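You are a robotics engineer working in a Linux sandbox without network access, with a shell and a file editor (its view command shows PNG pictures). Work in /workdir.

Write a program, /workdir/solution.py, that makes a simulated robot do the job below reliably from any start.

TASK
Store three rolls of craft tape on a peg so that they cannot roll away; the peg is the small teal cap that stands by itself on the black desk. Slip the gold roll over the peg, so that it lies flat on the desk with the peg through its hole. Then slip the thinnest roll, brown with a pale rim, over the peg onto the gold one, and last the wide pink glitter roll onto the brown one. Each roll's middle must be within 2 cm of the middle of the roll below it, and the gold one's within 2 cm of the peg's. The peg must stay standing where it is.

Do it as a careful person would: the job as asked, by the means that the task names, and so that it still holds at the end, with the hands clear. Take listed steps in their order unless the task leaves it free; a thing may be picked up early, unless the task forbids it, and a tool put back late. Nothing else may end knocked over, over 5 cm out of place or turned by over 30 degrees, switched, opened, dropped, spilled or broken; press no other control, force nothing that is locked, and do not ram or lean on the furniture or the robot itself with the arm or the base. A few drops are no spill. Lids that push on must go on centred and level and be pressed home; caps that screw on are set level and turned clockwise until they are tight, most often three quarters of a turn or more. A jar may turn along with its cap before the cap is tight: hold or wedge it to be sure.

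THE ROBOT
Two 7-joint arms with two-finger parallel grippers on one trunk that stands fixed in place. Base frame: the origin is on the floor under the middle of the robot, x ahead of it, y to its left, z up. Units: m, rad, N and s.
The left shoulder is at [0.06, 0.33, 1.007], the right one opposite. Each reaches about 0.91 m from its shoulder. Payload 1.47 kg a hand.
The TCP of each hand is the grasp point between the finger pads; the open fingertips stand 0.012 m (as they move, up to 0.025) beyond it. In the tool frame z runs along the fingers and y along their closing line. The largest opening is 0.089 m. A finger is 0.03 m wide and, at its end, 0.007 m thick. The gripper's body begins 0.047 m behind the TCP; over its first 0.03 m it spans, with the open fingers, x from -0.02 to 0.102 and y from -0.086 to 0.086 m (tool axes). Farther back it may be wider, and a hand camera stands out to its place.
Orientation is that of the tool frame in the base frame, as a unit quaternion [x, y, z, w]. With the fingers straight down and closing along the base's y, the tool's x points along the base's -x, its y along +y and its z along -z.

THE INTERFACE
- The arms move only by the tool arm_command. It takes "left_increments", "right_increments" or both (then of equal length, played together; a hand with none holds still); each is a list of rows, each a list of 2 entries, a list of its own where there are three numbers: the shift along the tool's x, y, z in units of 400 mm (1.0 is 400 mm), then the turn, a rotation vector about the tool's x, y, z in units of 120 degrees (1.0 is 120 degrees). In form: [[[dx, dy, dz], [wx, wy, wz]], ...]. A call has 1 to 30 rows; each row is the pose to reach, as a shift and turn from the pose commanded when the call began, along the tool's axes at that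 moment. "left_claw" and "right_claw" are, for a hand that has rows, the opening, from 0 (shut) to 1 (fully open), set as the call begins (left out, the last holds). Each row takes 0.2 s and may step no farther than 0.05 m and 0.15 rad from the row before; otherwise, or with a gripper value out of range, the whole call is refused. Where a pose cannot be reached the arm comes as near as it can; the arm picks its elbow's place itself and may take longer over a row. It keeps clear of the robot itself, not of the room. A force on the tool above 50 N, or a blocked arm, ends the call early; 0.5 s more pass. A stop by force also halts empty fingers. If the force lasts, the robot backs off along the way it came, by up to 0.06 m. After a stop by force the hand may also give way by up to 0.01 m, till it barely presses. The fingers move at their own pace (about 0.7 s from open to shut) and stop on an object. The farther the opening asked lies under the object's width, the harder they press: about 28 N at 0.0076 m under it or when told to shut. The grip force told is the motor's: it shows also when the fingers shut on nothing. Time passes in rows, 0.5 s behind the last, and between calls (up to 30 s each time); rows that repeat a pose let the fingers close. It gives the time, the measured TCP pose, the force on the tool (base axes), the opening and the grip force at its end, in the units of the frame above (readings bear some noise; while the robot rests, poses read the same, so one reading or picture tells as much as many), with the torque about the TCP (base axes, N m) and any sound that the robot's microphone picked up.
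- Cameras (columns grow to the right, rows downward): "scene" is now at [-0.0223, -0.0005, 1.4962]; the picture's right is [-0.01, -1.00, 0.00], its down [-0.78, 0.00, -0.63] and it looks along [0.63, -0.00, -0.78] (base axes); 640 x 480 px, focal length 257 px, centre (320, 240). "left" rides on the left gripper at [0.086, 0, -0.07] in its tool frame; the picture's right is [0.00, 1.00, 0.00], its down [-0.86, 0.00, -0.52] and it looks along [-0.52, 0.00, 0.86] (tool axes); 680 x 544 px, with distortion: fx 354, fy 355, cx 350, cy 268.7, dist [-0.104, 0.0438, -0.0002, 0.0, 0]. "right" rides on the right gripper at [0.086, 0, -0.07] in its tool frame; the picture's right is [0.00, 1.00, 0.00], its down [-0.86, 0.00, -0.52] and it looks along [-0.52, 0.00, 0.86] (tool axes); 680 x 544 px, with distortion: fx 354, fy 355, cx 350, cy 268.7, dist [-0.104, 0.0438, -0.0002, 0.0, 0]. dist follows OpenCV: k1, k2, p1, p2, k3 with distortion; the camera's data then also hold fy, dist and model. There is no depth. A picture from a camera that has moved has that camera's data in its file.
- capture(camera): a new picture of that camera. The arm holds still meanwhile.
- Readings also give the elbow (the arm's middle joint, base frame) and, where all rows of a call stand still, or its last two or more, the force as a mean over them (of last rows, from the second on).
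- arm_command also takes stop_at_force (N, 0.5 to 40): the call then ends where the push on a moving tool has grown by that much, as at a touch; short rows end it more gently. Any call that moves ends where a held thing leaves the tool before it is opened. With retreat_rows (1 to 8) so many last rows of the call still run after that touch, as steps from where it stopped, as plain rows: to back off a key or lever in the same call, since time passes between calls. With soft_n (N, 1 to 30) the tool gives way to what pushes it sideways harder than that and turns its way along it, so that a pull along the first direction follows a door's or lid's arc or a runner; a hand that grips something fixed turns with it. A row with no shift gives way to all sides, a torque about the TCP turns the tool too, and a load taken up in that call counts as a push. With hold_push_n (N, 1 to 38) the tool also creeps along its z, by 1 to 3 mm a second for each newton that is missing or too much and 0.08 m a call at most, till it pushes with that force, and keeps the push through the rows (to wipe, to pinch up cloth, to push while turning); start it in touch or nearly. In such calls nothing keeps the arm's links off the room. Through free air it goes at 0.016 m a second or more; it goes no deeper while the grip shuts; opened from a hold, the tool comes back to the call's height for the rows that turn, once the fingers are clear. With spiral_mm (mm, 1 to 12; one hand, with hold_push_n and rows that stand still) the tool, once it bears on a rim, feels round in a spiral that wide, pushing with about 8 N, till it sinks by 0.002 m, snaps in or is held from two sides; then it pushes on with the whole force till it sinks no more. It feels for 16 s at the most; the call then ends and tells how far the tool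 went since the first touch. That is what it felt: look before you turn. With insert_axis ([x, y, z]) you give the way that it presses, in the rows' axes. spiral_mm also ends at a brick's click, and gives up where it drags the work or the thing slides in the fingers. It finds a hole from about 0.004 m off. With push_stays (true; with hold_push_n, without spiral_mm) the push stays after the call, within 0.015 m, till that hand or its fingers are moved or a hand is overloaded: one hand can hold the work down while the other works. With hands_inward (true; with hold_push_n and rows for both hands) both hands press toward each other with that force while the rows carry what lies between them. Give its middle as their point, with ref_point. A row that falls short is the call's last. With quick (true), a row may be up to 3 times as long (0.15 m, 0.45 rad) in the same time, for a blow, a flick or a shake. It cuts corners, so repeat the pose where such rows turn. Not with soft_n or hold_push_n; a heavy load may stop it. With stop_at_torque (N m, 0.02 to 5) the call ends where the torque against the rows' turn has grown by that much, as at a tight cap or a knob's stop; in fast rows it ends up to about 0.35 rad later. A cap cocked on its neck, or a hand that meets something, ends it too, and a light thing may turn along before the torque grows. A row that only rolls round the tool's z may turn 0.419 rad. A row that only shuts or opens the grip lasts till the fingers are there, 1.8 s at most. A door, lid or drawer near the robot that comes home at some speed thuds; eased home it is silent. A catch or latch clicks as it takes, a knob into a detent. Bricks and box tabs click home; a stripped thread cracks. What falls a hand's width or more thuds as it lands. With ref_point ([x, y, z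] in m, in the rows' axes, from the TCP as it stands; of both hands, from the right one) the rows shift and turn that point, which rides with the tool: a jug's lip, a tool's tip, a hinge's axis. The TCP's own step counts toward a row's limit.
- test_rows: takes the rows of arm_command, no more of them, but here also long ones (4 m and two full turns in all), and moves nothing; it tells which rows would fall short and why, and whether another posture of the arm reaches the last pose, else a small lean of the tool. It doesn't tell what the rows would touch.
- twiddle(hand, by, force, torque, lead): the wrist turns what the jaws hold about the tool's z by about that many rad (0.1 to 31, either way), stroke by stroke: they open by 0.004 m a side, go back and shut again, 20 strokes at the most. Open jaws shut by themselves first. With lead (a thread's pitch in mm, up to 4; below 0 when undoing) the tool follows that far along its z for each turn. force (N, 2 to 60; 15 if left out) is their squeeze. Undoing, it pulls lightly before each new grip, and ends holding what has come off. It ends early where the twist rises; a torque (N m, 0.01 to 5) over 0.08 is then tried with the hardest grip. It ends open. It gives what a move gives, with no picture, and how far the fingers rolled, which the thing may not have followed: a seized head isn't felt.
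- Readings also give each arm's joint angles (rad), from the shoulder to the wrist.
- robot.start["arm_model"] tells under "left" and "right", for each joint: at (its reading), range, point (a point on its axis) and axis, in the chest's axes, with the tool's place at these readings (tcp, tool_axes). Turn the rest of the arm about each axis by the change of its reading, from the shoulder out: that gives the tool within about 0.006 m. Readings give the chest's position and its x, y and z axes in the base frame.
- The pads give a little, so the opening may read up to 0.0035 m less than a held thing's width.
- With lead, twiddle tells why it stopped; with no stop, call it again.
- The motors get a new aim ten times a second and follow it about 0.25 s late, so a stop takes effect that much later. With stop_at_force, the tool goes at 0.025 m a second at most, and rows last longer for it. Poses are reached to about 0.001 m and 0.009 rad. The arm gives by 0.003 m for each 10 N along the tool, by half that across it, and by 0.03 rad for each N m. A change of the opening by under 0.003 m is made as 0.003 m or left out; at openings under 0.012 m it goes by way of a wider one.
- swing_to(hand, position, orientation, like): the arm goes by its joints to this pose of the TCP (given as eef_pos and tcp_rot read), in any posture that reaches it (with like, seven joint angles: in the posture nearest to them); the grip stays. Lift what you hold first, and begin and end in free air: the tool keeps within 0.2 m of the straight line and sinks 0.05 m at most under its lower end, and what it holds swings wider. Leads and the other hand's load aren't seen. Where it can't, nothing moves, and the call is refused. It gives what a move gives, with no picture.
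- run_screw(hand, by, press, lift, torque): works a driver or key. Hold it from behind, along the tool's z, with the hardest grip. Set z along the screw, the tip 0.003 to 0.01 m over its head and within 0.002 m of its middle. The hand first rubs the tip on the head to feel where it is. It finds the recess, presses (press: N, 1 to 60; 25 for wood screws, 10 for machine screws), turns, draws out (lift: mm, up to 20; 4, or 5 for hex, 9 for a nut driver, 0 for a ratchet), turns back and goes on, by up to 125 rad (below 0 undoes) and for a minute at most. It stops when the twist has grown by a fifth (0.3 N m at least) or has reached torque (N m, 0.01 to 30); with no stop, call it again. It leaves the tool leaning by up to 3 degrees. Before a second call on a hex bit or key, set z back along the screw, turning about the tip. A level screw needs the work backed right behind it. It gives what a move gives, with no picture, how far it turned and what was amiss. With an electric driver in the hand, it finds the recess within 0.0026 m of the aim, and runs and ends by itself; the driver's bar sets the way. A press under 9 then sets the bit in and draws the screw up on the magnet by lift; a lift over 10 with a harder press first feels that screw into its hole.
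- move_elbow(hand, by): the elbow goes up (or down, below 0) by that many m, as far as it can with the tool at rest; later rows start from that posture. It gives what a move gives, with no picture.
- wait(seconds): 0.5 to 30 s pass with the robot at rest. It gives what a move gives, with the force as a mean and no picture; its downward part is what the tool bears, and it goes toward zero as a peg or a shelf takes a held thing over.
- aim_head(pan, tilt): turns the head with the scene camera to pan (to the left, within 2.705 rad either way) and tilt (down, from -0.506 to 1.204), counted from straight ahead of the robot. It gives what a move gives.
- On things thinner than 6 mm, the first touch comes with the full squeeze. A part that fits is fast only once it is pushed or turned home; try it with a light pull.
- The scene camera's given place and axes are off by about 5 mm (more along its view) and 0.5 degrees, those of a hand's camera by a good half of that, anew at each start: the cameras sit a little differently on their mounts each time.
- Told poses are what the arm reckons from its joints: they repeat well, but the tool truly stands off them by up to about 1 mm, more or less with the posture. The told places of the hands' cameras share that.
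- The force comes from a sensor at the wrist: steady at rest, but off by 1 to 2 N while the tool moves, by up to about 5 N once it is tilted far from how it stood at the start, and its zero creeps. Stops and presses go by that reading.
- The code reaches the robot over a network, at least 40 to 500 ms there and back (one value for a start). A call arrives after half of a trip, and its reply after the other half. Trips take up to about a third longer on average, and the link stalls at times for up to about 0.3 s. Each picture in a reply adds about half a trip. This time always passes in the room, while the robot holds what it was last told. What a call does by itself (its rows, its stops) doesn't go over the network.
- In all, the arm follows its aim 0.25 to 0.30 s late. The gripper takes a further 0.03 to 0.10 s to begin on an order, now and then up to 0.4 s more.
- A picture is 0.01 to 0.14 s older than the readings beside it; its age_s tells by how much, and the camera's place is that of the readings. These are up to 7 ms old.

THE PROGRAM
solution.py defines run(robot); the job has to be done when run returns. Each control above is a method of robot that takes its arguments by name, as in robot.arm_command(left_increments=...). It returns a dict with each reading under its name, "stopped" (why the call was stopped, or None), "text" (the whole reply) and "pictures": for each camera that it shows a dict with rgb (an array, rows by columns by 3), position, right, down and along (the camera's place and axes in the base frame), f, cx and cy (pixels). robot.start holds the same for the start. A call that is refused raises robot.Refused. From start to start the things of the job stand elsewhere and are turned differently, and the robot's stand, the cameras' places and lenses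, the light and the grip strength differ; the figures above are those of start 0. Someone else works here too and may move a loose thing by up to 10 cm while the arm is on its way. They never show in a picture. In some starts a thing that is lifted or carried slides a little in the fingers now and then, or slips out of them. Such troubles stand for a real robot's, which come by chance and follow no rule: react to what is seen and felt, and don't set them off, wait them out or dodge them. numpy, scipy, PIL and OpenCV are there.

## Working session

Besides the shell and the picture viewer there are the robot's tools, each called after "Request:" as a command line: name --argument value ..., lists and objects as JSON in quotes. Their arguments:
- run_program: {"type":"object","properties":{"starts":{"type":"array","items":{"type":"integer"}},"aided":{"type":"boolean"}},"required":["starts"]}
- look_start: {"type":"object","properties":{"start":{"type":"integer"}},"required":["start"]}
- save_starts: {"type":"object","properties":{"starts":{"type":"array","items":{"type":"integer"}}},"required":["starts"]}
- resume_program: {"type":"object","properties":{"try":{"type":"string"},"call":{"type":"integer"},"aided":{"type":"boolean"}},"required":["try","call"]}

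Start 0 reads:
clock: 0.0
left_eef_pos: [0.416, 0.2038, 1.0709]
left_tcp_rot: [-0.001, 1.0, -0.001, 0.0]
left_ft_force: [0.0, 0.0, 0.0]
left_ft_torque: [0.0, 0.0, 0.0]
left_grip_width: 0.0888
left_grip_force: 0.1
left_joint angles: [0.93, -0.396, -0.48, 2.084, -0.18, 1.414, -2.628]
left_elbow: [0.0383, 0.4011, 1.295]
right_eef_pos: [0.4684, -0.6454, 1.029]
right_tcp_rot: [0.0, 1.0, 0.0, 0.0]
right_ft_force: [0.0, 0.0, 0.0]
right_ft_torque: [0.0, 0.0, 0.0]
right_grip_width: 0.0888
right_grip_force: 0.2
right_joint angles: [-0.175, 0.147, -0.522, 1.709, 0.075, 1.307, 2.431]
right_elbow: [0.142, -0.3711, 1.2898]
chest position: [0.0, 0.0, 1.007]
chest axes: [[1.0, -0.0002, 0.0], [0.0002, 1.0, 0.0], [0.0, 0.0, 1.0]]
head pan, tilt: [-0.005, 0.892]
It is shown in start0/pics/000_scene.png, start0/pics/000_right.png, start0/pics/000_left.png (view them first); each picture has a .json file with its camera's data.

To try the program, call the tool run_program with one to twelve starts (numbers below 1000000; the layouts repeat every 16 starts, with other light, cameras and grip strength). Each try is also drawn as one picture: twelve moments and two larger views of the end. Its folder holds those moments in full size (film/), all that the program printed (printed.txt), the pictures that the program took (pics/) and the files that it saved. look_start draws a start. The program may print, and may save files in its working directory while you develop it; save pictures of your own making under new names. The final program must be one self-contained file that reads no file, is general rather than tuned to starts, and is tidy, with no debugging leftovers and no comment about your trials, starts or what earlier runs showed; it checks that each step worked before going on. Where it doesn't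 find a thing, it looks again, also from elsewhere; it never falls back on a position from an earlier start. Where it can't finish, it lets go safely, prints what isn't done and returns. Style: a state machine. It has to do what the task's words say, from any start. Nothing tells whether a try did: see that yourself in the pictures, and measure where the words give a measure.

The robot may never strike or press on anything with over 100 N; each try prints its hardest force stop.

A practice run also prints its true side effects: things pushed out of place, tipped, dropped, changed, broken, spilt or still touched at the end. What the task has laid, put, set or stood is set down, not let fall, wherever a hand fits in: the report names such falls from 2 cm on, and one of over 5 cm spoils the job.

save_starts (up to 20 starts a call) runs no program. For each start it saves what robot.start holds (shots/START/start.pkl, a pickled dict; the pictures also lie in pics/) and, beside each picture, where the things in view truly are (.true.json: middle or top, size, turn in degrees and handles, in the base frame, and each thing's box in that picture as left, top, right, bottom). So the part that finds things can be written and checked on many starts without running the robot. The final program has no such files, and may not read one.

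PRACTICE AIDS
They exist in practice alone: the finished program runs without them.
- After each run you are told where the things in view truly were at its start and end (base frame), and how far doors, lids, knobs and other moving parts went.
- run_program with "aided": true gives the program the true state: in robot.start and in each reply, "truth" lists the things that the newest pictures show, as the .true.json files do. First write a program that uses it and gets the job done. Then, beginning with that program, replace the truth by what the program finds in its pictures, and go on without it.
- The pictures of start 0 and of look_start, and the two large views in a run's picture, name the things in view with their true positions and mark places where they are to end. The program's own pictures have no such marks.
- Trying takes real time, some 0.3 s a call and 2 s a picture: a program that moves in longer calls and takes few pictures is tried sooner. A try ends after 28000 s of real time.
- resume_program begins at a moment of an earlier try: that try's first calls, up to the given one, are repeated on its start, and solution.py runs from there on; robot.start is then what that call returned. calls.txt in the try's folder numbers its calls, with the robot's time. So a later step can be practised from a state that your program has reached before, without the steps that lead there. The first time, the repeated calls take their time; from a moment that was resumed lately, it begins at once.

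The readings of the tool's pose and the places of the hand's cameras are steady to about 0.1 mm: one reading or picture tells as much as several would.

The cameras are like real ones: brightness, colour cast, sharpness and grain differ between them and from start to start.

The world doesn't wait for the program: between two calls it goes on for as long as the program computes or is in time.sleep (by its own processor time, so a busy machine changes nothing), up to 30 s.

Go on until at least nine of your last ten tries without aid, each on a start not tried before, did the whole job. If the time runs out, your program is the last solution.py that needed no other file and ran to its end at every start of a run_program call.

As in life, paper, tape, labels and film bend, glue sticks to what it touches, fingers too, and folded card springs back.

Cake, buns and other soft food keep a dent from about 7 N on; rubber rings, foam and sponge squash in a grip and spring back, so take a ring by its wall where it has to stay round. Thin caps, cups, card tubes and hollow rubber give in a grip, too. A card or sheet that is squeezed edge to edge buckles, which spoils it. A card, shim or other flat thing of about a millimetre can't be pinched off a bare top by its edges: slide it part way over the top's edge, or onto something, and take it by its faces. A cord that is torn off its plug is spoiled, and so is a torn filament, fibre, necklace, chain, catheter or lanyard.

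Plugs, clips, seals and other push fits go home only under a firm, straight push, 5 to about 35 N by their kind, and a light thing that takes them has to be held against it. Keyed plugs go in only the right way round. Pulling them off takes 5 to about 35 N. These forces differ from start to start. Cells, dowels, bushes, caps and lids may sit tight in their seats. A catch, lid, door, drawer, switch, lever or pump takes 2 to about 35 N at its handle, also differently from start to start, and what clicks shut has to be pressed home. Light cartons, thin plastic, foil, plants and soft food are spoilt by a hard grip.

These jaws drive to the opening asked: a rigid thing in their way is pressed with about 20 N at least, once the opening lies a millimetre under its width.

```bash
cd /workdir; ls -laR . | head -60; cat start0/pics/*.json
```

```text
.:
total 16
drwxr-xr-x  4 agent agent 4096 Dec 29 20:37 .
drwxr-xr-x 22 root  root  4096 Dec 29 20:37 ..
drwxr-xr-x  2 agent agent 4096 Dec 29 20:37 pics
drwxr-xr-x  3 agent agent 4096 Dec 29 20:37 start0

./pics:
total 8
drwxr-xr-x 2 agent agent 4096 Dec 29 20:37 .
drwxr-xr-x 4 agent agent 4096 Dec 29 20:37 ..

./start0:
total 12
drwxr-xr-x 3 agent agent 4096 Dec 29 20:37 .
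drwxr-xr-x 4 agent agent 4096 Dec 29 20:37 ..
drwxr-xr-x 2 agent agent 4096 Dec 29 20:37 pics

./start0/pics:
total 1396
drwxr-xr-x 2 agent agent   4096 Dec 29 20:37 .
drwxr-xr-x 3 agent agent   4096 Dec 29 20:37 ..
-rw-r--r-- 1 agent agent    272 Jan  1  1970 000_left.json
-rw-r--r-- 1 agent agent 440425 Jan  1  1970 000_left.png
-rw-r--r-- 1 agent agent    272 Jan  1  1970 000_right.json
-rw-r--r-- 1 agent agent 518329 Jan  1  1970 000_right.png
-rw-r--r-- 1 agent agent    198 Jan  1  1970 000_scene.json
-rw-r--r-- 1 agent agent 442871 Jan  1  1970 000_scene.png
{"position": [0.3297, 0.2038, 1.1408], "right": [-0.0017, 1.0, -0.0014], "down": [0.8556, 0.0021, 0.5177], "along": [0.5177, -0.0003, -0.8556], "f": 354.0, "cx": 350.0, "cy": 268.7, "fy": 355.0, "dist": [-0.104, 0.0438, -0.0002, 0.0, 0], "model": "radial", "age_s": 0.114}{"position": [0.3817, -0.6456, 1.1001], "right": [0.0006, 1.0, 0.0003], "down": [0.8559, -0.0007, 0.5171], "along": [0.5171, -0.0001, -0.8559], "f": 354.0, "cx": 350.0, "cy": 268.7, "fy": 355.0, "dist": [-0.104, 0.0438, -0.0002, 0.0, 0], "model": "radial", "age_s": 0.113}{"position": [-0.0223, -0.0005, 1.4962], "right": [-0.0059, -1.0, 0.0], "down": [-0.7777, 0.0046, -0.6286], "along": [0.6286, -0.0037, -0.7777], "f": 256.6, "cx": 320.0, "cy": 240.0, "age_s": 0.118}
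```

View /workdir/start0/pics/000_scene.png

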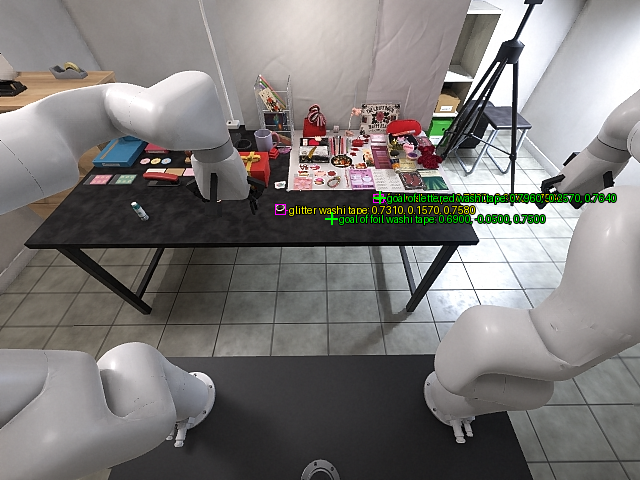

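View /workdir/start0/pics/000_right.png

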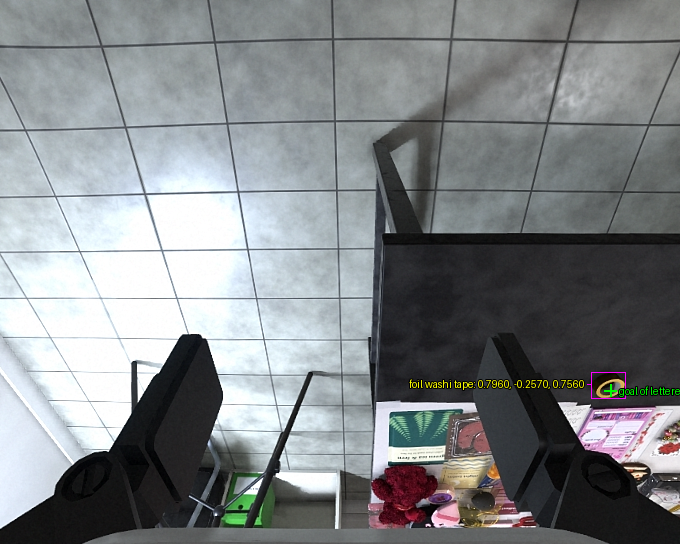

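View /workdir/start0/pics/000_left.png

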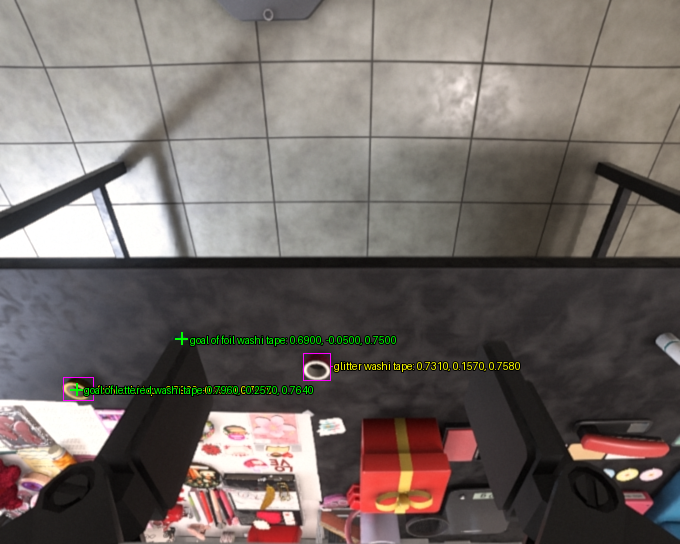

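Request:
save_starts --starts '[0,1,2,3,4,5,6,7,8,9,10,11,12,13,14,15]'

```text
shots/0: start.pkl, pics/000_scene.true.json, pics/000_right.true.json, pics/000_left.true.json
shots/1: start.pkl, pics/000_scene.true.json, pics/000_right.true.json, pics/000_left.true.json
shots/2: start.pkl, pics/000_scene.true.json, pics/000_right.true.json, pics/000_left.true.json
shots/3: start.pkl, pics/000_scene.true.json, pics/000_right.true.json, pics/000_left.true.json
shots/4: start.pkl, pics/000_scene.true.json, pics/000_right.true.json, pics/000_left.true.json
shots/5: start.pkl, pics/000_scene.true.json, pics/000_right.true.json, pics/000_left.true.json
shots/6: start.pkl, pics/000_scene.true.json, pics/000_right.true.json, pics/000_left.true.json
shots/7: start.pkl, pics/000_scene.true.json, pics/000_right.true.json, pics/000_left.true.json
shots/8: start.pkl, pics/000_scene.true.json, pics/000_right.true.json, pics/000_left.true.json
shots/9: start.pkl, pics/000_scene.true.json, pics/000_right.true.json, pics/000_left.true.json
shots/10: start.pkl, pics/000_scene.true.json, pics/000_right.true.json, pics/000_left.true.json
shots/11: start.pkl, pics/000_scene.true.json, pics/000_right.true.json, pics/000_left.true.json
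shots/12: start.pkl, pics/000_scene.true.json, pics/000_right.true.json, pics/000_left.true.json
shots/13: start.pkl, pics/000_scene.true.json, pics/000_right.true.json, pics/000_left.true.json
shots/14: start.pkl, pics/000_scene.true.json, pics/000_right.true.json, pics/000_left.true.json
shots/15: start.pkl, pics/000_scene.true.json, pics/000_right.true.json, pics/000_left.true.json
```

Request:
look_start --start 1

```text
clock: 0.0
left_eef_pos: [0.4426, 0.1349, 1.0301]
left_tcp_rot: [0.0, 1.0, 0.0, 0.0]
left_ft_force: [0.0, 0.0, 0.0]
left_ft_torque: [0.0, 0.0, 0.0]
left_grip_width: 0.089
left_grip_force: 0.1
left_joint angles: [0.784, -0.173, -0.29, 2.037, -0.051, 1.271, -2.627]
left_elbow: [0.0701, 0.3411, 1.3041]
right_eef_pos: [0.422, -0.1891, 1.0564]
right_tcp_rot: [0.0, 1.0, 0.0, 0.0]
right_ft_force: [0.0, 0.0, 0.0]
right_ft_torque: [0.0, 0.0, 0.0]
right_grip_width: 0.089
right_grip_force: 0.0
right_joint angles: [1.433, -0.513, -0.838, 2.08, -0.377, 1.431, -2.423]
right_elbow: [0.0829, -0.4472, 1.2798]
chest position: [0.0001, 0.0001, 1.007]
chest axes: [[1.0, -0.0002, 0.0], [0.0002, 1.0, 0.0], [0.0, 0.0, 1.0]]
head pan, tilt: [-0.065, 0.895]
pictures: runs/002_start1/pics/000_scene.png, runs/002_start1/pics/000_right.png, runs/002_start1/pics/000_left.png
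```

```bash
cd /workdir; ls -R shots/0 runs; for f in shots/0/pics/*.true.json; do echo $f; cat $f; echo; done; python3 -c "
import pickle
d=pickle.load(open('shots/0/start.pkl','rb'))
for k,v in d.items():
    if k=='pictures':
        for c,p in v.items(): print(c,{a:(b if a!='rgb' else b.shape) for a,b in p.items()})
    else: print(k,repr(v))
"; nproc; free -g; python3 -V; pip list 2>/dev/null
```

```text
runs:
002_start1

runs/002_start1:
pics

runs/002_start1/pics:
000_left.json
000_left.png
000_right.json
000_right.png
000_scene.json
000_scene.png

shots/0:
pics
start.pkl

shots/0/pics:
000_left.json
000_left.png
000_left.true.json
000_right.json
000_right.png
000_right.true.json
000_scene.json
000_scene.png
000_scene.true.json
shots/0/pics/000_left.true.json
{"time_s": 0.0, "things": [{"name": "foil washi tape", "centre": [0.796, -0.257, 0.756], "size": [0.04, 0.04, 0.013], "yaw": 73.0, "tilt": 0, "foot_top_z": [0.75, 0.763], "box": [63, 377, 93, 400]}, {"name": "desk front strip", "top": [0.69, 0.2, 0.75], "size": [1.5, 0.23], "yaw": -90.0}, {"name": "glitter washi tape", "centre": [0.731, 0.157, 0.758], "size": [0.038, 0.038, 0.017], "yaw": -2.0, "tilt": 0, "foot_top_z": [0.75, 0.767], "box": [303, 353, 330, 380]}]}
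shots/0/pics/000_right.true.json
{"time_s": 0.0, "things": [{"name": "foil washi tape", "centre": [0.796, -0.257, 0.756], "size": [0.04, 0.04, 0.013], "yaw": 73.0, "tilt": 0, "foot_top_z": [0.75, 0.763], "box": [591, 372, 625, 398]}, {"name": "desk front strip", "top": [0.69, 0.2, 0.75], "size": [1.5, 0.23], "yaw": -90.0}, {"name": "glitter washi tape", "centre": [0.731, 0.157, 0.758], "size": [0.038, 0.038, 0.017], "yaw": -2.0, "tilt": 0, "foot_top_z": [0.75, 0.767]}]}
shots/0/pics/000_scene.true.json
{"time_s": 0.0, "things": [{"name": "foil washi tape", "centre": [0.796, -0.257, 0.756], "size": [0.04, 0.04, 0.013], "yaw": 73.0, "tilt": 0, "foot_top_z": [0.75, 0.763], "box": [373, 194, 383, 202]}, {"name": "desk front strip", "top": [0.69, 0.2, 0.75], "size": [1.5, 0.23], "yaw": -90.0}, {"name": "glitter washi tape", "centre": [0.731, 0.157, 0.758], "size": [0.038, 0.038, 0.017], "yaw": -2.0, "tilt": 0, "foot_top_z": [0.75, 0.767], "box": [275, 204, 285, 214]}]}
stopped None
text 'clock: 0.0\nleft_eef_pos: [0.416, 0.2038, 1.0709]\nleft_tcp_rot: [-0.001, 1.0, -0.001, 0.0]\nleft_ft_force: [0.0, 0.0, 0.0]\nleft_ft_torque: [0.0, 0.0, 0.0]\nleft_grip_width: 0.0888\nleft_grip_force: 0.1\nleft_joint angles: [0.93, -0.396, -0.48, 2.084, -0.18, 1.414, -2.628]\nleft_elbow: [0.0383, 0.4011, 1.295]\nright_eef_pos: [0.4684, -0.6454, 1.029]\nright_tcp_rot: [0.0, 1.0, 0.0, 0.0]\nright_ft_force: [0.0, 0.0, 0.0]\nright_ft_torque: [0.0, 0.0, 0.0]\nright_grip_width: 0.0888\nright_grip_force: 0.2\nright_joint angles: [-0.175, 0.147, -0.522, 1.709, 0.075, 1.307, 2.431]\nright_elbow: [0.142, -0.3711, 1.2898]\nchest position: [0.0, 0.0, 1.007]\nchest axes: [[1.0, -0.0002, 0.0], [0.0002, 1.0, 0.0], [0.0, 0.0, 1.0]]\nhead pan, tilt: [-0.005, 0.892]'
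clock 0.0
left_eef_pos [0.416, 0.2038, 1.0709]
left_tcp_rot [-0.001, 1.0, -0.001, 0.0]
left_ft_force [0.0, 0.0, 0.0]
left_ft_torque [0.0, 0.0, 0.0]
left_grip_width 0.0888
left_grip_force 0.1
left_joint angles [0.93, -0.396, -0.48, 2.084, -0.18, 1.414, -2.628]
left_elbow [0.0383, 0.4011, 1.295]
right_eef_pos [0.4684, -0.6454, 1.029]
right_tcp_rot [0.0, 1.0, 0.0, 0.0]
right_ft_force [0.0, 0.0, 0.0]
right_ft_torque [0.0, 0.0, 0.0]
right_grip_width 0.0888
right_grip_force 0.2
right_joint angles [-0.175, 0.147, -0.522, 1.709, 0.075, 1.307, 2.431]
right_elbow [0.142, -0.3711, 1.2898]
chest position [0.0, 0.0, 1.007]
chest axes [[1.0, -0.0002, 0.0], [0.0002, 1.0, 0.0], [0.0, 0.0, 1.0]]
head pan, tilt [-0.005, 0.892]
scene {'position': array([-2.2300e-02, -5.0000e-04,  1.4962e+00]), 'right': array([-0.0059, -1.    ,  0.    ]), 'down': array([-0.7777,  0.0046, -0.6286]), 'along': array([ 0.6286, -0.0037, -0.7777]), 'f': 256.6, 'cx': 320.0, 'cy': 240.0, 'age_s': 0.118, 'rgb': (480, 640, 3)}
right {'position': array([ 0.3817, -0.6456,  1.1001]), 'right': array([6.e-04, 1.e+00, 3.e-04]), 'down': array([ 8.559e-01, -7.000e-04,  5.171e-01]), 'along': array([ 5.171e-01, -1.000e-04, -8.559e-01]), 'f': 354.0, 'cx': 350.0, 'cy': 268.7, 'fy': 355.0, 'dist': array([-0.104 ,  0.0438, -0.0002,  0.    ,  0.    ]), 'model': 'radial', 'age_s': 0.113, 'rgb': (544, 680, 3)}
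left {'position': array([0.3297, 0.2038, 1.1408]), 'right': array([-0.0017,  1.    , -0.0014]), 'down': array([0.8556, 0.0021, 0.5177]), 'along': array([ 5.177e-01, -3.000e-04, -8.556e-01]), 'f': 354.0, 'cx': 350.0, 'cy': 268.7, 'fy': 355.0, 'dist': array([-0.104 ,  0.0438, -0.0002,  0.    ,  0.    ]), 'model': 'radial', 'age_s': 0.114, 'rgb': (544, 680, 3)}
arm_model {'left': {'at': [0.93026, -0.39636, -0.47927, 2.08427, -0.18029, 1.41424, -2.62812], 'range': [[-3.05433, 3.05433], [-2.02458, 2.05949], [-3.05433, 3.05433], [-0.05236, 3.15905], [-3.05433, 3.05433], [-1.65806, 3.10669], [-3.05433, 3.05433]], 'point': [[0.06, 0.33, 0.0], [0.06, 0.33, 0.0], [-0.0076, 0.4207, 0.2703], [0.0375, 0.4007, 0.2883], [0.3497, 0.2415, 0.3106], [0.3497, 0.2415, 0.3106], [0.416, 0.2041, 0.2137]], 'axis': [[0.0, 0.0, -1.0], [0.8018, 0.5976, 0.0], [0.2307, -0.3096, -0.9225], [0.4572, 0.8713, -0.1781], [-0.8615, 0.4837, 0.1547], [0.4894, 0.872, -0.001], [-0.0005, 0.0014, 1.0]], 'slides': [False, False, False, False, False, False, False], 'tcp': [0.4161, 0.2039, 0.0639], 'tool_axes': [[-1.0, -0.002, -0.0005], [-0.002, 1.0, -0.0014], [0.0005, -0.0014, -1.0]]}, 'right': {'at': [-0.17436, 0.14608, -0.52238, 1.70798, 0.07487, 1.30795, 2.43037], 'range': [[-3.05433, 3.05433], [-2.02458, 2.05949], [-3.05433, 3.05433], [-0.05236, 3.15905], [-3.05433, 3.05433], [-1.65806, 3.10669], [-3.05433, 3.05433]], 'point': [[0.06, -0.33, 0.0], [0.06, -0.33, 0.0], [0.102, -0.3374, 0.2899], [0.1418, -0.371, 0.2833], [0.4112, -0.5958, 0.2687], [0.4112, -0.5958, 0.2687], [0.4687, -0.6454, 0.1717]], 'axis': [[0.0, 0.0, 1.0], [0.1736, 0.9848, 0.0], [0.1433, -0.0253, 0.9894], [0.6366, 0.7678, -0.0726], [0.7311, -0.6307, -0.2602], [0.6531, 0.7572, -0.0004], [-0.0006, -0.0001, -1.0]], 'slides': [False, False, False,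 False, False, False, False], 'tcp': [0.4686, -0.6454, 0.0219], 'tool_axes': [[-1.0, 0.0005, 0.0006], [0.0005, 1.0, -0.0001], [-0.0006, -0.0001, -1.0]]}}
2
               total        used        free      shared  buff/cache   available
Mem:               3           0           3           0           0           3
Swap:              0           0           0
Python 3.13.15
```

View /workdir/runs/002_start1/pics/000_scene.png

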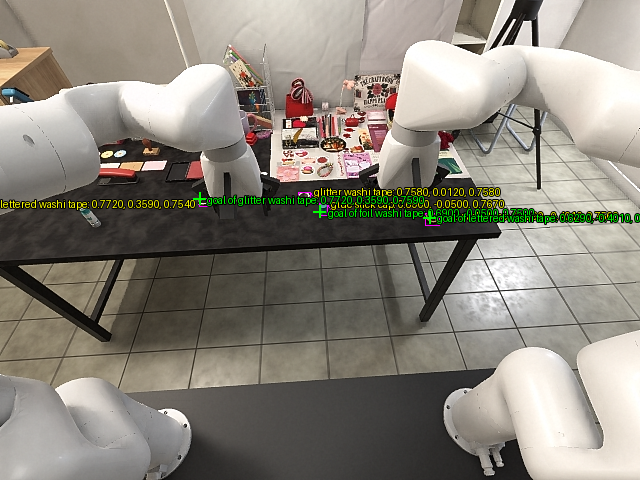

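```bash
cd /workdir; cat > tab.py <<'E'
import json,pickle,glob,sys
for s in range(16):
    d=pickle.load(open(f'shots/{s}/start.pkl','rb'))
    th={}
    for c in ['scene','left','right']:
        for t in json.load(open(f'shots/{s}/pics/000_{c}.true.json'))['things']:
            th.setdefault(t['name'],t)
    print(s,'L',d['left_eef_pos'],d['left_tcp_rot'],'R',d['right_eef_pos'],d['right_tcp_rot'],d['head pan, tilt'],d['pictures']['scene']['f'],d['pictures']['left']['f'],d['chest position'])
    for n,t in sorted(th.items()):
        print('    ',n,{k:v for k,v in t.items() if k not in('name','box')})
E
python3 tab.py; python3 -c "
import cv2,scipy,numpy;print(cv2.__version__,scipy.__version__,numpy.__version__)
import matplotlib"
```

```text
0 L [0.416, 0.2038, 1.0709] [-0.001, 1.0, -0.001, 0.0] R [0.4684, -0.6454, 1.029] [0.0, 1.0, 0.0, 0.0] [-0.005, 0.892] 256.6 354.0 [0.0, 0.0, 1.007]
     desk front strip {'top': [0.69, 0.2, 0.75], 'size': [1.5, 0.23], 'yaw': -90.0}
     foil washi tape {'centre': [0.796, -0.257, 0.756], 'size': [0.04, 0.04, 0.013], 'yaw': 73.0, 'tilt': 0, 'foot_top_z': [0.75, 0.763]}
     glitter washi tape {'centre': [0.731, 0.157, 0.758], 'size': [0.038, 0.038, 0.017], 'yaw': -2.0, 'tilt': 0, 'foot_top_z': [0.75, 0.767]}
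1 L [0.4426, 0.1349, 1.0301] [0.0, 1.0, 0.0, 0.0] R [0.422, -0.1891, 1.0564] [0.0, 1.0, 0.0, 0.0] [-0.065, 0.895] 308.8 354.0 [0.0001, 0.0001, 1.007]
     desk front strip {'top': [0.69, 0.2, 0.75], 'size': [1.5, 0.23], 'yaw': -90.0}
     foil washi tape {'centre': [0.629, -0.401, 0.756], 'size': [0.04, 0.04, 0.013], 'yaw': 2.0, 'tilt': 0, 'foot_top_z': [0.75, 0.763]}
     glitter washi tape {'centre': [0.758, 0.012, 0.758], 'size': [0.038, 0.038, 0.017], 'yaw': -133.0, 'tilt': 0, 'foot_top_z': [0.75, 0.767]}
     glue stick cap {'centre': [0.69, -0.05, 0.767], 'size': [0.025, 0.025, 0.035], 'yaw': -90.0, 'tilt': 0, 'foot_top_z': [0.75, 0.785]}
     lettered washi tape {'centre': [0.772, 0.359, 0.754], 'size': [0.038, 0.038, 0.008], 'yaw': 64.0, 'tilt': 0, 'foot_top_z': [0.75, 0.758]}
2 L [0.4391, 0.1459, 1.0526] [0.0, 1.0, 0.0, 0.0] R [0.3458, -0.6099, 0.9801] [0.001, 1.0, 0.0, 0.0] [-0.195, 0.747] 305.9 354.0 [0.0, 0.0001, 1.007]
     desk front strip {'top': [0.74, 0.15, 0.75], 'size': [1.5, 0.23], 'yaw': -90.0}
     foil washi tape {'centre': [0.716, -0.294, 0.756], 'size': [0.04, 0.04, 0.013], 'yaw': 171.0, 'tilt': 0, 'foot_top_z': [0.75, 0.763]}
     glitter washi tape {'centre': [0.832, 0.028, 0.758], 'size': [0.038, 0.038, 0.017], 'yaw': 177.0, 'tilt': 0, 'foot_top_z': [0.75, 0.767]}
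     lettered washi tape {'centre': [0.702, 0.299, 0.754], 'size': [0.038, 0.038, 0.008], 'yaw': -92.0, 'tilt': 0, 'foot_top_z': [0.75, 0.758]}
3 L [0.4446, 0.1289, 1.0407] [0.0, 1.0, 0.0, 0.0] R [0.3818, -0.2618, 1.0708] [0.001, 1.0, 0.0, 0.001] [-0.504, 0.885] 255.1 354.0 [-0.0, -0.0, 1.0069]
     desk front strip {'top': [0.64, 0.2, 0.75], 'size': [1.5, 0.23], 'yaw': -90.0}
     foil washi tape {'centre': [0.593, -0.383, 0.756], 'size': [0.04, 0.04, 0.013], 'yaw': -125.0, 'tilt': 0, 'foot_top_z': [0.75, 0.763]}
     glitter washi tape {'centre': [0.53, 0.147, 0.758], 'size': [0.038, 0.038, 0.017], 'yaw': -77.0, 'tilt': 0, 'foot_top_z': [0.75, 0.767]}
     glue stick cap {'centre': [0.64, -0.05, 0.767], 'size': [0.025, 0.025, 0.035], 'yaw': -90.0, 'tilt': 0, 'foot_top_z': [0.75, 0.785]}
     lettered washi tape {'centre': [0.617, 0.025, 0.754], 'size': [0.038, 0.038, 0.008], 'yaw': -42.0, 'tilt': 0, 'foot_top_z': [0.75, 0.758]}
4 L [0.3794, 0.0974, 1.0593] [0.0, 1.0, 0.0, 0.0] R [0.5394, -0.2966, 0.9929] [0.001, 1.0, 0.0, 0.001] [-0.271, 0.983] 249.5 354.0 [-0.0001, -0.0, 1.0069]
     desk front strip {'top': [0.69, 0.15, 0.75], 'size': [1.5, 0.23], 'yaw': -90.0}
     foil washi tape {'centre': [0.651, -0.422, 0.756], 'size': [0.04, 0.04, 0.013], 'yaw': -132.0, 'tilt': 0, 'foot_top_z': [0.75, 0.763]}
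     glitter washi tape {'centre': [0.587, -0.109, 0.758], 'size': [0.038, 0.038, 0.017], 'yaw': -112.0, 'tilt': 0, 'foot_top_z': [0.75, 0.767]}
     glue stick cap {'centre': [0.69, -0.1, 0.767], 'size': [0.025, 0.025, 0.035], 'yaw': -90.0, 'tilt': 0, 'foot_top_z': [0.75, 0.785]}
     lettered washi tape {'centre': [0.727, 0.122, 0.754], 'size': [0.038, 0.038, 0.008], 'yaw': 132.0, 'tilt': 0, 'foot_top_z': [0.75, 0.758]}
5 L [0.3995, 0.2328, 1.0384] [0.001, 1.0, 0.0, 0.001] R [0.3815, -0.5687, 1.0577] [0.0, 1.0, 0.0, 0.0] [-0.159, 0.953] 250.7 354.0 [-0.0001, -0.0001, 1.0069]
     desk front strip {'top': [0.74, 0.2, 0.75], 'size': [1.5, 0.23], 'yaw': -90.0}
     foil washi tape {'centre': [0.654, -0.22, 0.756], 'size': [0.04, 0.04, 0.013], 'yaw': 65.0, 'tilt': 0, 'foot_top_z': [0.75, 0.763]}
     glitter washi tape {'centre': [0.659, 0.258, 0.758], 'size': [0.038, 0.038, 0.017], 'yaw': -124.0, 'tilt': 0, 'foot_top_z': [0.75, 0.767]}
     lettered washi tape {'centre': [0.774, 0.33, 0.754], 'size': [0.038, 0.038, 0.008], 'yaw': 92.0, 'tilt': 0, 'foot_top_z': [0.75, 0.758]}
6 L [0.4217, 0.1896, 1.0477] [0.0, 1.0, 0.0, -0.001] R [0.4784, -0.2109, 0.9765] [0.0, 1.0, 0.0, 0.0] [0.29, 0.934] 281.9 354.0 [-0.0, 0.0, 1.0069]
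     desk front strip {'top': [0.74, 0.2, 0.75], 'size': [1.5, 0.23], 'yaw': -90.0}
     foil washi tape {'centre': [0.8, -0.01, 0.756], 'size': [0.04, 0.04, 0.013], 'yaw': -4.0, 'tilt': 0, 'foot_top_z': [0.75, 0.763]}
     glitter washi tape {'centre': [0.861, -0.105, 0.758], 'size': [0.038, 0.038, 0.017], 'yaw': -167.0, 'tilt': 0, 'foot_top_z': [0.75, 0.767]}
     glue stick cap {'centre': [0.74, -0.05, 0.767], 'size': [0.025, 0.025, 0.035], 'yaw': -90.0, 'tilt': 0, 'foot_top_z': [0.75, 0.785]}
     lettered washi tape {'centre': [0.724, 0.104, 0.754], 'size': [0.038, 0.038, 0.008], 'yaw': -144.0, 'tilt': 0, 'foot_top_z': [0.75, 0.758]}
7 L [0.6067, 0.1961, 0.9707] [0.0, 1.0, -0.001, 0.0] R [0.3975, -0.237, 1.0706] [0.002, 1.0, 0.001, 0.0] [-0.237, 0.862] 265.5 354.0 [-0.0001, 0.0001, 1.0071]
     bead bracelet {'centre': [0.91, -0.024, 0.755], 'size': [0.066, 0.08, 0.01], 'yaw': -90.0, 'tilt': 0, 'foot_top_z': [0.75, 0.76]}
     blossom note pack {'centre': [0.917, 0.119, 0.751], 'size': [0.091, 0.118, 0.003], 'yaw': -90.0, 'tilt': 0, 'foot_top_z': [0.75, 0.753]}
     box lid {'centre': [0.935, 0.345, 0.847], 'size': [0.139, 0.139, 0.052], 'yaw': -90.0, 'tilt': 0, 'foot_top_z': [0.821, 0.873]}
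     coffee sticker {'centre': [0.977, 0.12, 0.751], 'size': [0.059, 0.049, 0.0], 'yaw': -90.0, 'tilt': 0, 'foot_top_z': [0.75, 0.751]}
     desk front strip {'top': [0.69, 0.25, 0.75], 'size': [1.5, 0.23], 'yaw': -90.0}
     foil washi tape {'centre': [0.58, -0.373, 0.756], 'size': [0.04, 0.04, 0.013], 'yaw': -145.0, 'tilt': 0, 'foot_top_z': [0.75, 0.763]}
     gift box {'centre': [0.935, 0.345, 0.798], 'size': [0.131, 0.131, 0.097], 'yaw': -90.0, 'tilt': 0, 'foot_top_z': [0.75, 0.847]}
     glitter washi tape {'centre': [0.794, 0.011, 0.758], 'size': [0.038, 0.038, 0.017], 'yaw': 102.0, 'tilt': 0, 'foot_top_z': [0.75, 0.767]}
     glue stick cap {'centre': [0.69, 0.0, 0.767], 'size': [0.025, 0.025, 0.035], 'yaw': -90.0, 'tilt': 0, 'foot_top_z': [0.75, 0.785]}
     lettered washi tape {'centre': [0.641, 0.173, 0.754], 'size': [0.038, 0.038, 0.008], 'yaw': -137.0, 'tilt': 0, 'foot_top_z': [0.75, 0.758]}
     reading sticker {'centre': [0.918, 0.044, 0.75], 'size': [0.055, 0.055, 0.0], 'yaw': -90.0, 'tilt': 0, 'foot_top_z': [0.75, 0.75]}
     torn sticker {'centre': [0.895, 0.222, 0.75], 'size': [0.052, 0.044, 0.0], 'yaw': -78.0, 'tilt': 0, 'foot_top_z': [0.75, 0.75]}
8 L [0.4295, 0.3605, 1.0225] [0.001, 1.0, 0.0, 0.0] R [0.4055, -0.5326, 1.0648] [0.0, 1.0, 0.0, 0.0] [0.037, 0.911] 295.2 354.0 [-0.0001, -0.0002, 1.0068]
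     desk front strip {'top': [0.64, 0.25, 0.75], 'size': [1.5, 0.23], 'yaw': -90.0}
     foil washi tape {'centre': [0.69, -0.097, 0.756], 'size': [0.04, 0.04, 0.013], 'yaw': -70.0, 'tilt': 0, 'foot_top_z': [0.75, 0.763]}
     glitter washi tape {'centre': [0.745, 0.203, 0.758], 'size': [0.038, 0.038, 0.017], 'yaw': -131.0, 'tilt': 0, 'foot_top_z': [0.75, 0.767]}
     lettered washi tape {'centre': [0.533, 0.477, 0.754], 'size': [0.038, 0.038, 0.008], 'yaw': -29.0, 'tilt': 0, 'foot_top_z': [0.75, 0.758]}
9 L [0.5592, 0.3411, 0.9812] [0.0, 1.0, 0.0, 0.0] R [0.4532, -0.0945, 1.0066] [0.0, 1.0, 0.0, 0.0] [-0.197, 0.792] 320.2 354.0 [-0.0, 0.0001, 1.0071]
     box lid {'centre': [0.885, 0.295, 0.847], 'size': [0.139, 0.139, 0.052], 'yaw': -90.0, 'tilt': 0, 'foot_top_z': [0.821, 0.873]}
     desk front strip {'top': [0.64, 0.2, 0.75], 'size': [1.5, 0.23], 'yaw': -90.0}
     foil washi tape {'centre': [0.542, -0.125, 0.756], 'size': [0.04, 0.04, 0.013], 'yaw': 94.0, 'tilt': 0, 'foot_top_z': [0.75, 0.763]}
     gift box {'centre': [0.885, 0.295, 0.798], 'size': [0.131, 0.131, 0.097], 'yaw': -90.0, 'tilt': 0, 'foot_top_z': [0.75, 0.847]}
     glitter washi tape {'centre': [0.625, 0.294, 0.758], 'size': [0.038, 0.038, 0.017], 'yaw': 91.0, 'tilt': 0, 'foot_top_z': [0.75, 0.767]}
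     glue stick {'centre': [0.64, 0.7, 0.791], 'size': [0.024, 0.024, 0.082], 'yaw': -90.0, 'tilt': 0, 'foot_top_z': [0.75, 0.832]}
     glue stick cap {'centre': [0.64, -0.05, 0.767], 'size': [0.025, 0.025, 0.035], 'yaw': -90.0, 'tilt': 0, 'foot_top_z': [0.75, 0.785]}
     ink pad {'centre': [0.89, 0.414, 0.757], 'size': [0.11, 0.072, 0.014], 'yaw': 0.0, 'tilt': 0, 'foot_top_z': [0.75, 0.764]}
     ink pad lid {'centre': [0.89, 0.488, 0.754], 'moves': 'turns', 'axis': [-1.0, 0.0, 0.0], 'pivot': [0.89, 0.451, 0.763], 'now': 180.0, 'shut_open': [0.0, 180.0]}
     lettered washi tape {'centre': [0.567, 0.364, 0.754], 'size': [0.038, 0.038, 0.008], 'yaw': -121.0, 'tilt': 0, 'foot_top_z': [0.75, 0.758]}
     torn sticker {'centre': [0.845, 0.173, 0.75], 'size': [0.052, 0.044, 0.0], 'yaw': -78.0, 'tilt': 0, 'foot_top_z': [0.75, 0.75]}
10 L [0.426, 0.1804, 1.055] [0.001, 1.0, 0.0, 0.0] R [0.4923, -0.1893, 0.9696] [0.001, 1.0, 0.0, 0.0] [-0.105, 0.789] 307.5 354.0 [0.0, -0.0001, 1.007]
     desk front strip {'top': [0.69, 0.2, 0.75], 'size': [1.5, 0.23], 'yaw': -90.0}
     foil washi tape {'centre': [0.644, -0.435, 0.756], 'size': [0.04, 0.04, 0.013], 'yaw': 73.0, 'tilt': 0, 'foot_top_z': [0.75, 0.763]}
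     glitter washi tape {'centre': [0.718, 0.262, 0.758], 'size': [0.038, 0.038, 0.017], 'yaw': -56.0, 'tilt': 0, 'foot_top_z': [0.75, 0.767]}
     glue stick cap {'centre': [0.69, -0.05, 0.767], 'size': [0.025, 0.025, 0.035], 'yaw': -90.0, 'tilt': 0, 'foot_top_z': [0.75, 0.785]}
     lettered washi tape {'centre': [0.587, 0.43, 0.754], 'size': [0.038, 0.038, 0.008], 'yaw': 149.0, 'tilt': 0, 'foot_top_z': [0.75, 0.758]}
11 L [0.4762, 0.2422, 0.9709] [-0.002, 1.0, -0.001, -0.001] R [0.4513, -0.6665, 1.0367] [0.0, 1.0, 0.0, 0.0] [-0.154, 0.913] 330.8 354.0 [0.0001, -0.0001, 1.007]
     desk front strip {'top': [0.74, 0.25, 0.75], 'size': [1.5, 0.23], 'yaw': -90.0}
     foil washi tape {'centre': [0.715, -0.187, 0.756], 'size': [0.04, 0.04, 0.013], 'yaw': 55.0, 'tilt': 0, 'foot_top_z': [0.75, 0.763]}
     glitter washi tape {'centre': [0.86, 0.241, 0.758], 'size': [0.038, 0.038, 0.017], 'yaw': -33.0, 'tilt': 0, 'foot_top_z': [0.75, 0.767]}
     glue stick cap {'centre': [0.74, 0.0, 0.767], 'size': [0.025, 0.025, 0.035], 'yaw': -90.0, 'tilt': 0, 'foot_top_z': [0.75, 0.785]}
     lettered washi tape {'centre': [0.788, 0.07, 0.754], 'size': [0.038, 0.038, 0.008], 'yaw': -6.0, 'tilt': 0, 'foot_top_z': [0.75, 0.758]}
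12 L [0.4405, 0.3311, 0.9976] [0.0, 1.0, 0.0, 0.0] R [0.4947, -0.6079, 1.0037] [0.0, 1.0, 0.0, 0.0] [0.171, 0.592] 282.6 354.0 [-0.0002, -0.0001, 1.0071]
     desk front strip {'top': [0.74, 0.2, 0.75], 'size': [1.5, 0.23], 'yaw': -90.0}
     foil washi tape {'centre': [0.668, -0.185, 0.756], 'size': [0.04, 0.04, 0.013], 'yaw': 42.0, 'tilt': 0, 'foot_top_z': [0.75, 0.763]}
     glitter washi tape {'centre': [0.729, 0.29, 0.758], 'size': [0.038, 0.038, 0.017], 'yaw': 23.0, 'tilt': 0, 'foot_top_z': [0.75, 0.767]}
     lettered washi tape {'centre': [0.68, 0.46, 0.754], 'size': [0.038, 0.038, 0.008], 'yaw': -148.0, 'tilt': 0, 'foot_top_z': [0.75, 0.758]}
13 L [0.4255, 0.1803, 1.0022] [0.001, 1.0, 0.0, 0.001] R [0.4649, -0.292, 1.0427] [0.0, 1.0, 0.0, 0.0] [0.133, 0.644] 310.0 354.0 [0.0001, -0.0002, 1.007]
     desk front strip {'top': [0.74, 0.15, 0.75], 'size': [1.5, 0.23], 'yaw': -90.0}
     foil washi tape {'centre': [0.665, -0.295, 0.756], 'size': [0.04, 0.04, 0.013], 'yaw': 149.0, 'tilt': 0, 'foot_top_z': [0.75, 0.763]}
     glitter washi tape {'centre': [0.796, 0.206, 0.758], 'size': [0.038, 0.038, 0.017], 'yaw': -113.0, 'tilt': 0, 'foot_top_z': [0.75, 0.767]}
     glue stick cap {'centre': [0.74, -0.1, 0.767], 'size': [0.025, 0.025, 0.035], 'yaw': -90.0, 'tilt': 0, 'foot_top_z': [0.75, 0.785]}
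     lettered washi tape {'centre': [0.857, -0.019, 0.754], 'size': [0.038, 0.038, 0.008], 'yaw': -74.0, 'tilt': 0, 'foot_top_z': [0.75, 0.758]}
14 L [0.4413, 0.1392, 0.989] [0.0, 1.0, 0.0, 0.0] R [0.4335, -0.1611, 1.0271] [0.0, 1.0, 0.0, 0.0] [-0.04, 0.977] 311.9 354.0 [0.0003, -0.0, 1.007]
     desk front strip {'top': [0.69, 0.15, 0.75], 'size': [1.5, 0.23], 'yaw': -90.0}
     foil washi tape {'centre': [0.626, -0.354, 0.756], 'size': [0.04, 0.04, 0.013], 'yaw': -33.0, 'tilt': 0, 'foot_top_z': [0.75, 0.763]}
     glitter washi tape {'centre': [0.714, 0.063, 0.758], 'size': [0.038, 0.038, 0.017], 'yaw': -136.0, 'tilt': 0, 'foot_top_z': [0.75, 0.767]}
     glue stick cap {'centre': [0.69, -0.1, 0.767], 'size': [0.025, 0.025, 0.035], 'yaw': -90.0, 'tilt': 0, 'foot_top_z': [0.75, 0.785]}
     lettered washi tape {'centre': [0.632, 0.289, 0.754], 'size': [0.038, 0.038, 0.008], 'yaw': -33.0, 'tilt': 0, 'foot_top_z': [0.75, 0.758]}
15 L [0.4495, 0.109, 0.9989] [-0.001, 1.0, 0.0, 0.0] R [0.313, -0.6406, 0.995] [-0.002, 1.0, 0.0, 0.0] [-0.304, 0.806] 325.7 354.0 [-0.0001, 0.0001, 1.0069]
     desk front strip {'top': [0.74, 0.2, 0.75], 'size': [1.5, 0.23], 'yaw': -90.0}
     foil washi tape {'centre': [0.777, -0.416, 0.756], 'size': [0.04, 0.04, 0.013], 'yaw': -174.0, 'tilt': 0, 'foot_top_z': [0.75, 0.763]}
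     glitter washi tape {'centre': [0.649, -0.02, 0.758], 'size': [0.038, 0.038, 0.017], 'yaw': 62.0, 'tilt': 0, 'foot_top_z': [0.75, 0.767]}
     glue stick cap {'centre': [0.74, -0.05, 0.767], 'size': [0.025, 0.025, 0.035], 'yaw': -90.0, 'tilt': 0, 'foot_top_z': [0.75, 0.785]}
     lettered washi tape {'centre': [0.669, 0.088, 0.754], 'size': [0.038, 0.038, 0.008], 'yaw': -60.0, 'tilt': 0, 'foot_top_z': [0.75, 0.758]}
4.12.0 1.16.1 2.3.5Traceback (most recent call last):
  File "<string>", line 3, in <module>
    import matplotlib
ModuleNotFoundError: No module named 'matplotlib'
```

```bash
cd /workdir; cat > mont.py <<'E'
import json,pickle,cv2,numpy as np
tiles={}
for s in range(16):
    d=pickle.load(open(f'shots/{s}/start.pkl','rb'))
    for c in ['left','right']:
        im=d['pictures'][c]['rgb'][:,:,::-1]
        for t in json.load(open(f'shots/{s}/pics/000_{c}.true.json'))['things']:
            if 'box' in t and ('washi' in t['name'] or 'cap' in t['name']):
                l,tp,r,b=t['box']; cx,cy=(l+r)//2,(tp+b)//2
                p=cv2.copyMakeBorder(im,40,40,40,40,cv2.BORDER_CONSTANT)[cy+5:cy+75,cx+5:cx+75]
                p=cv2.resize(p,(210,210),interpolation=cv2.INTER_CUBIC)
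                cv2.putText(p,f'{s}{c[0]}',(2,14),0,0.5,(0,255,0))
                tiles.setdefault(t['name'],[]).append(p)
rows=[]
for n,l in tiles.items():
    l=l[:7]+[np.zeros((210,210,3),np.uint8)]*(7-len(l))
    rows.append(np.hstack(l))
cv2.imwrite('pics/m.png',np.vstack(rows))
d=pickle.load(open(f'shots/9/start.pkl','rb'))
cv2.imwrite('pics/m2.png',np.hstack([d['pictures'][c]['rgb'][:,:,::-1] for c in ['left','right']]))
E
python3 mont.py
```

```text
(no output)
```

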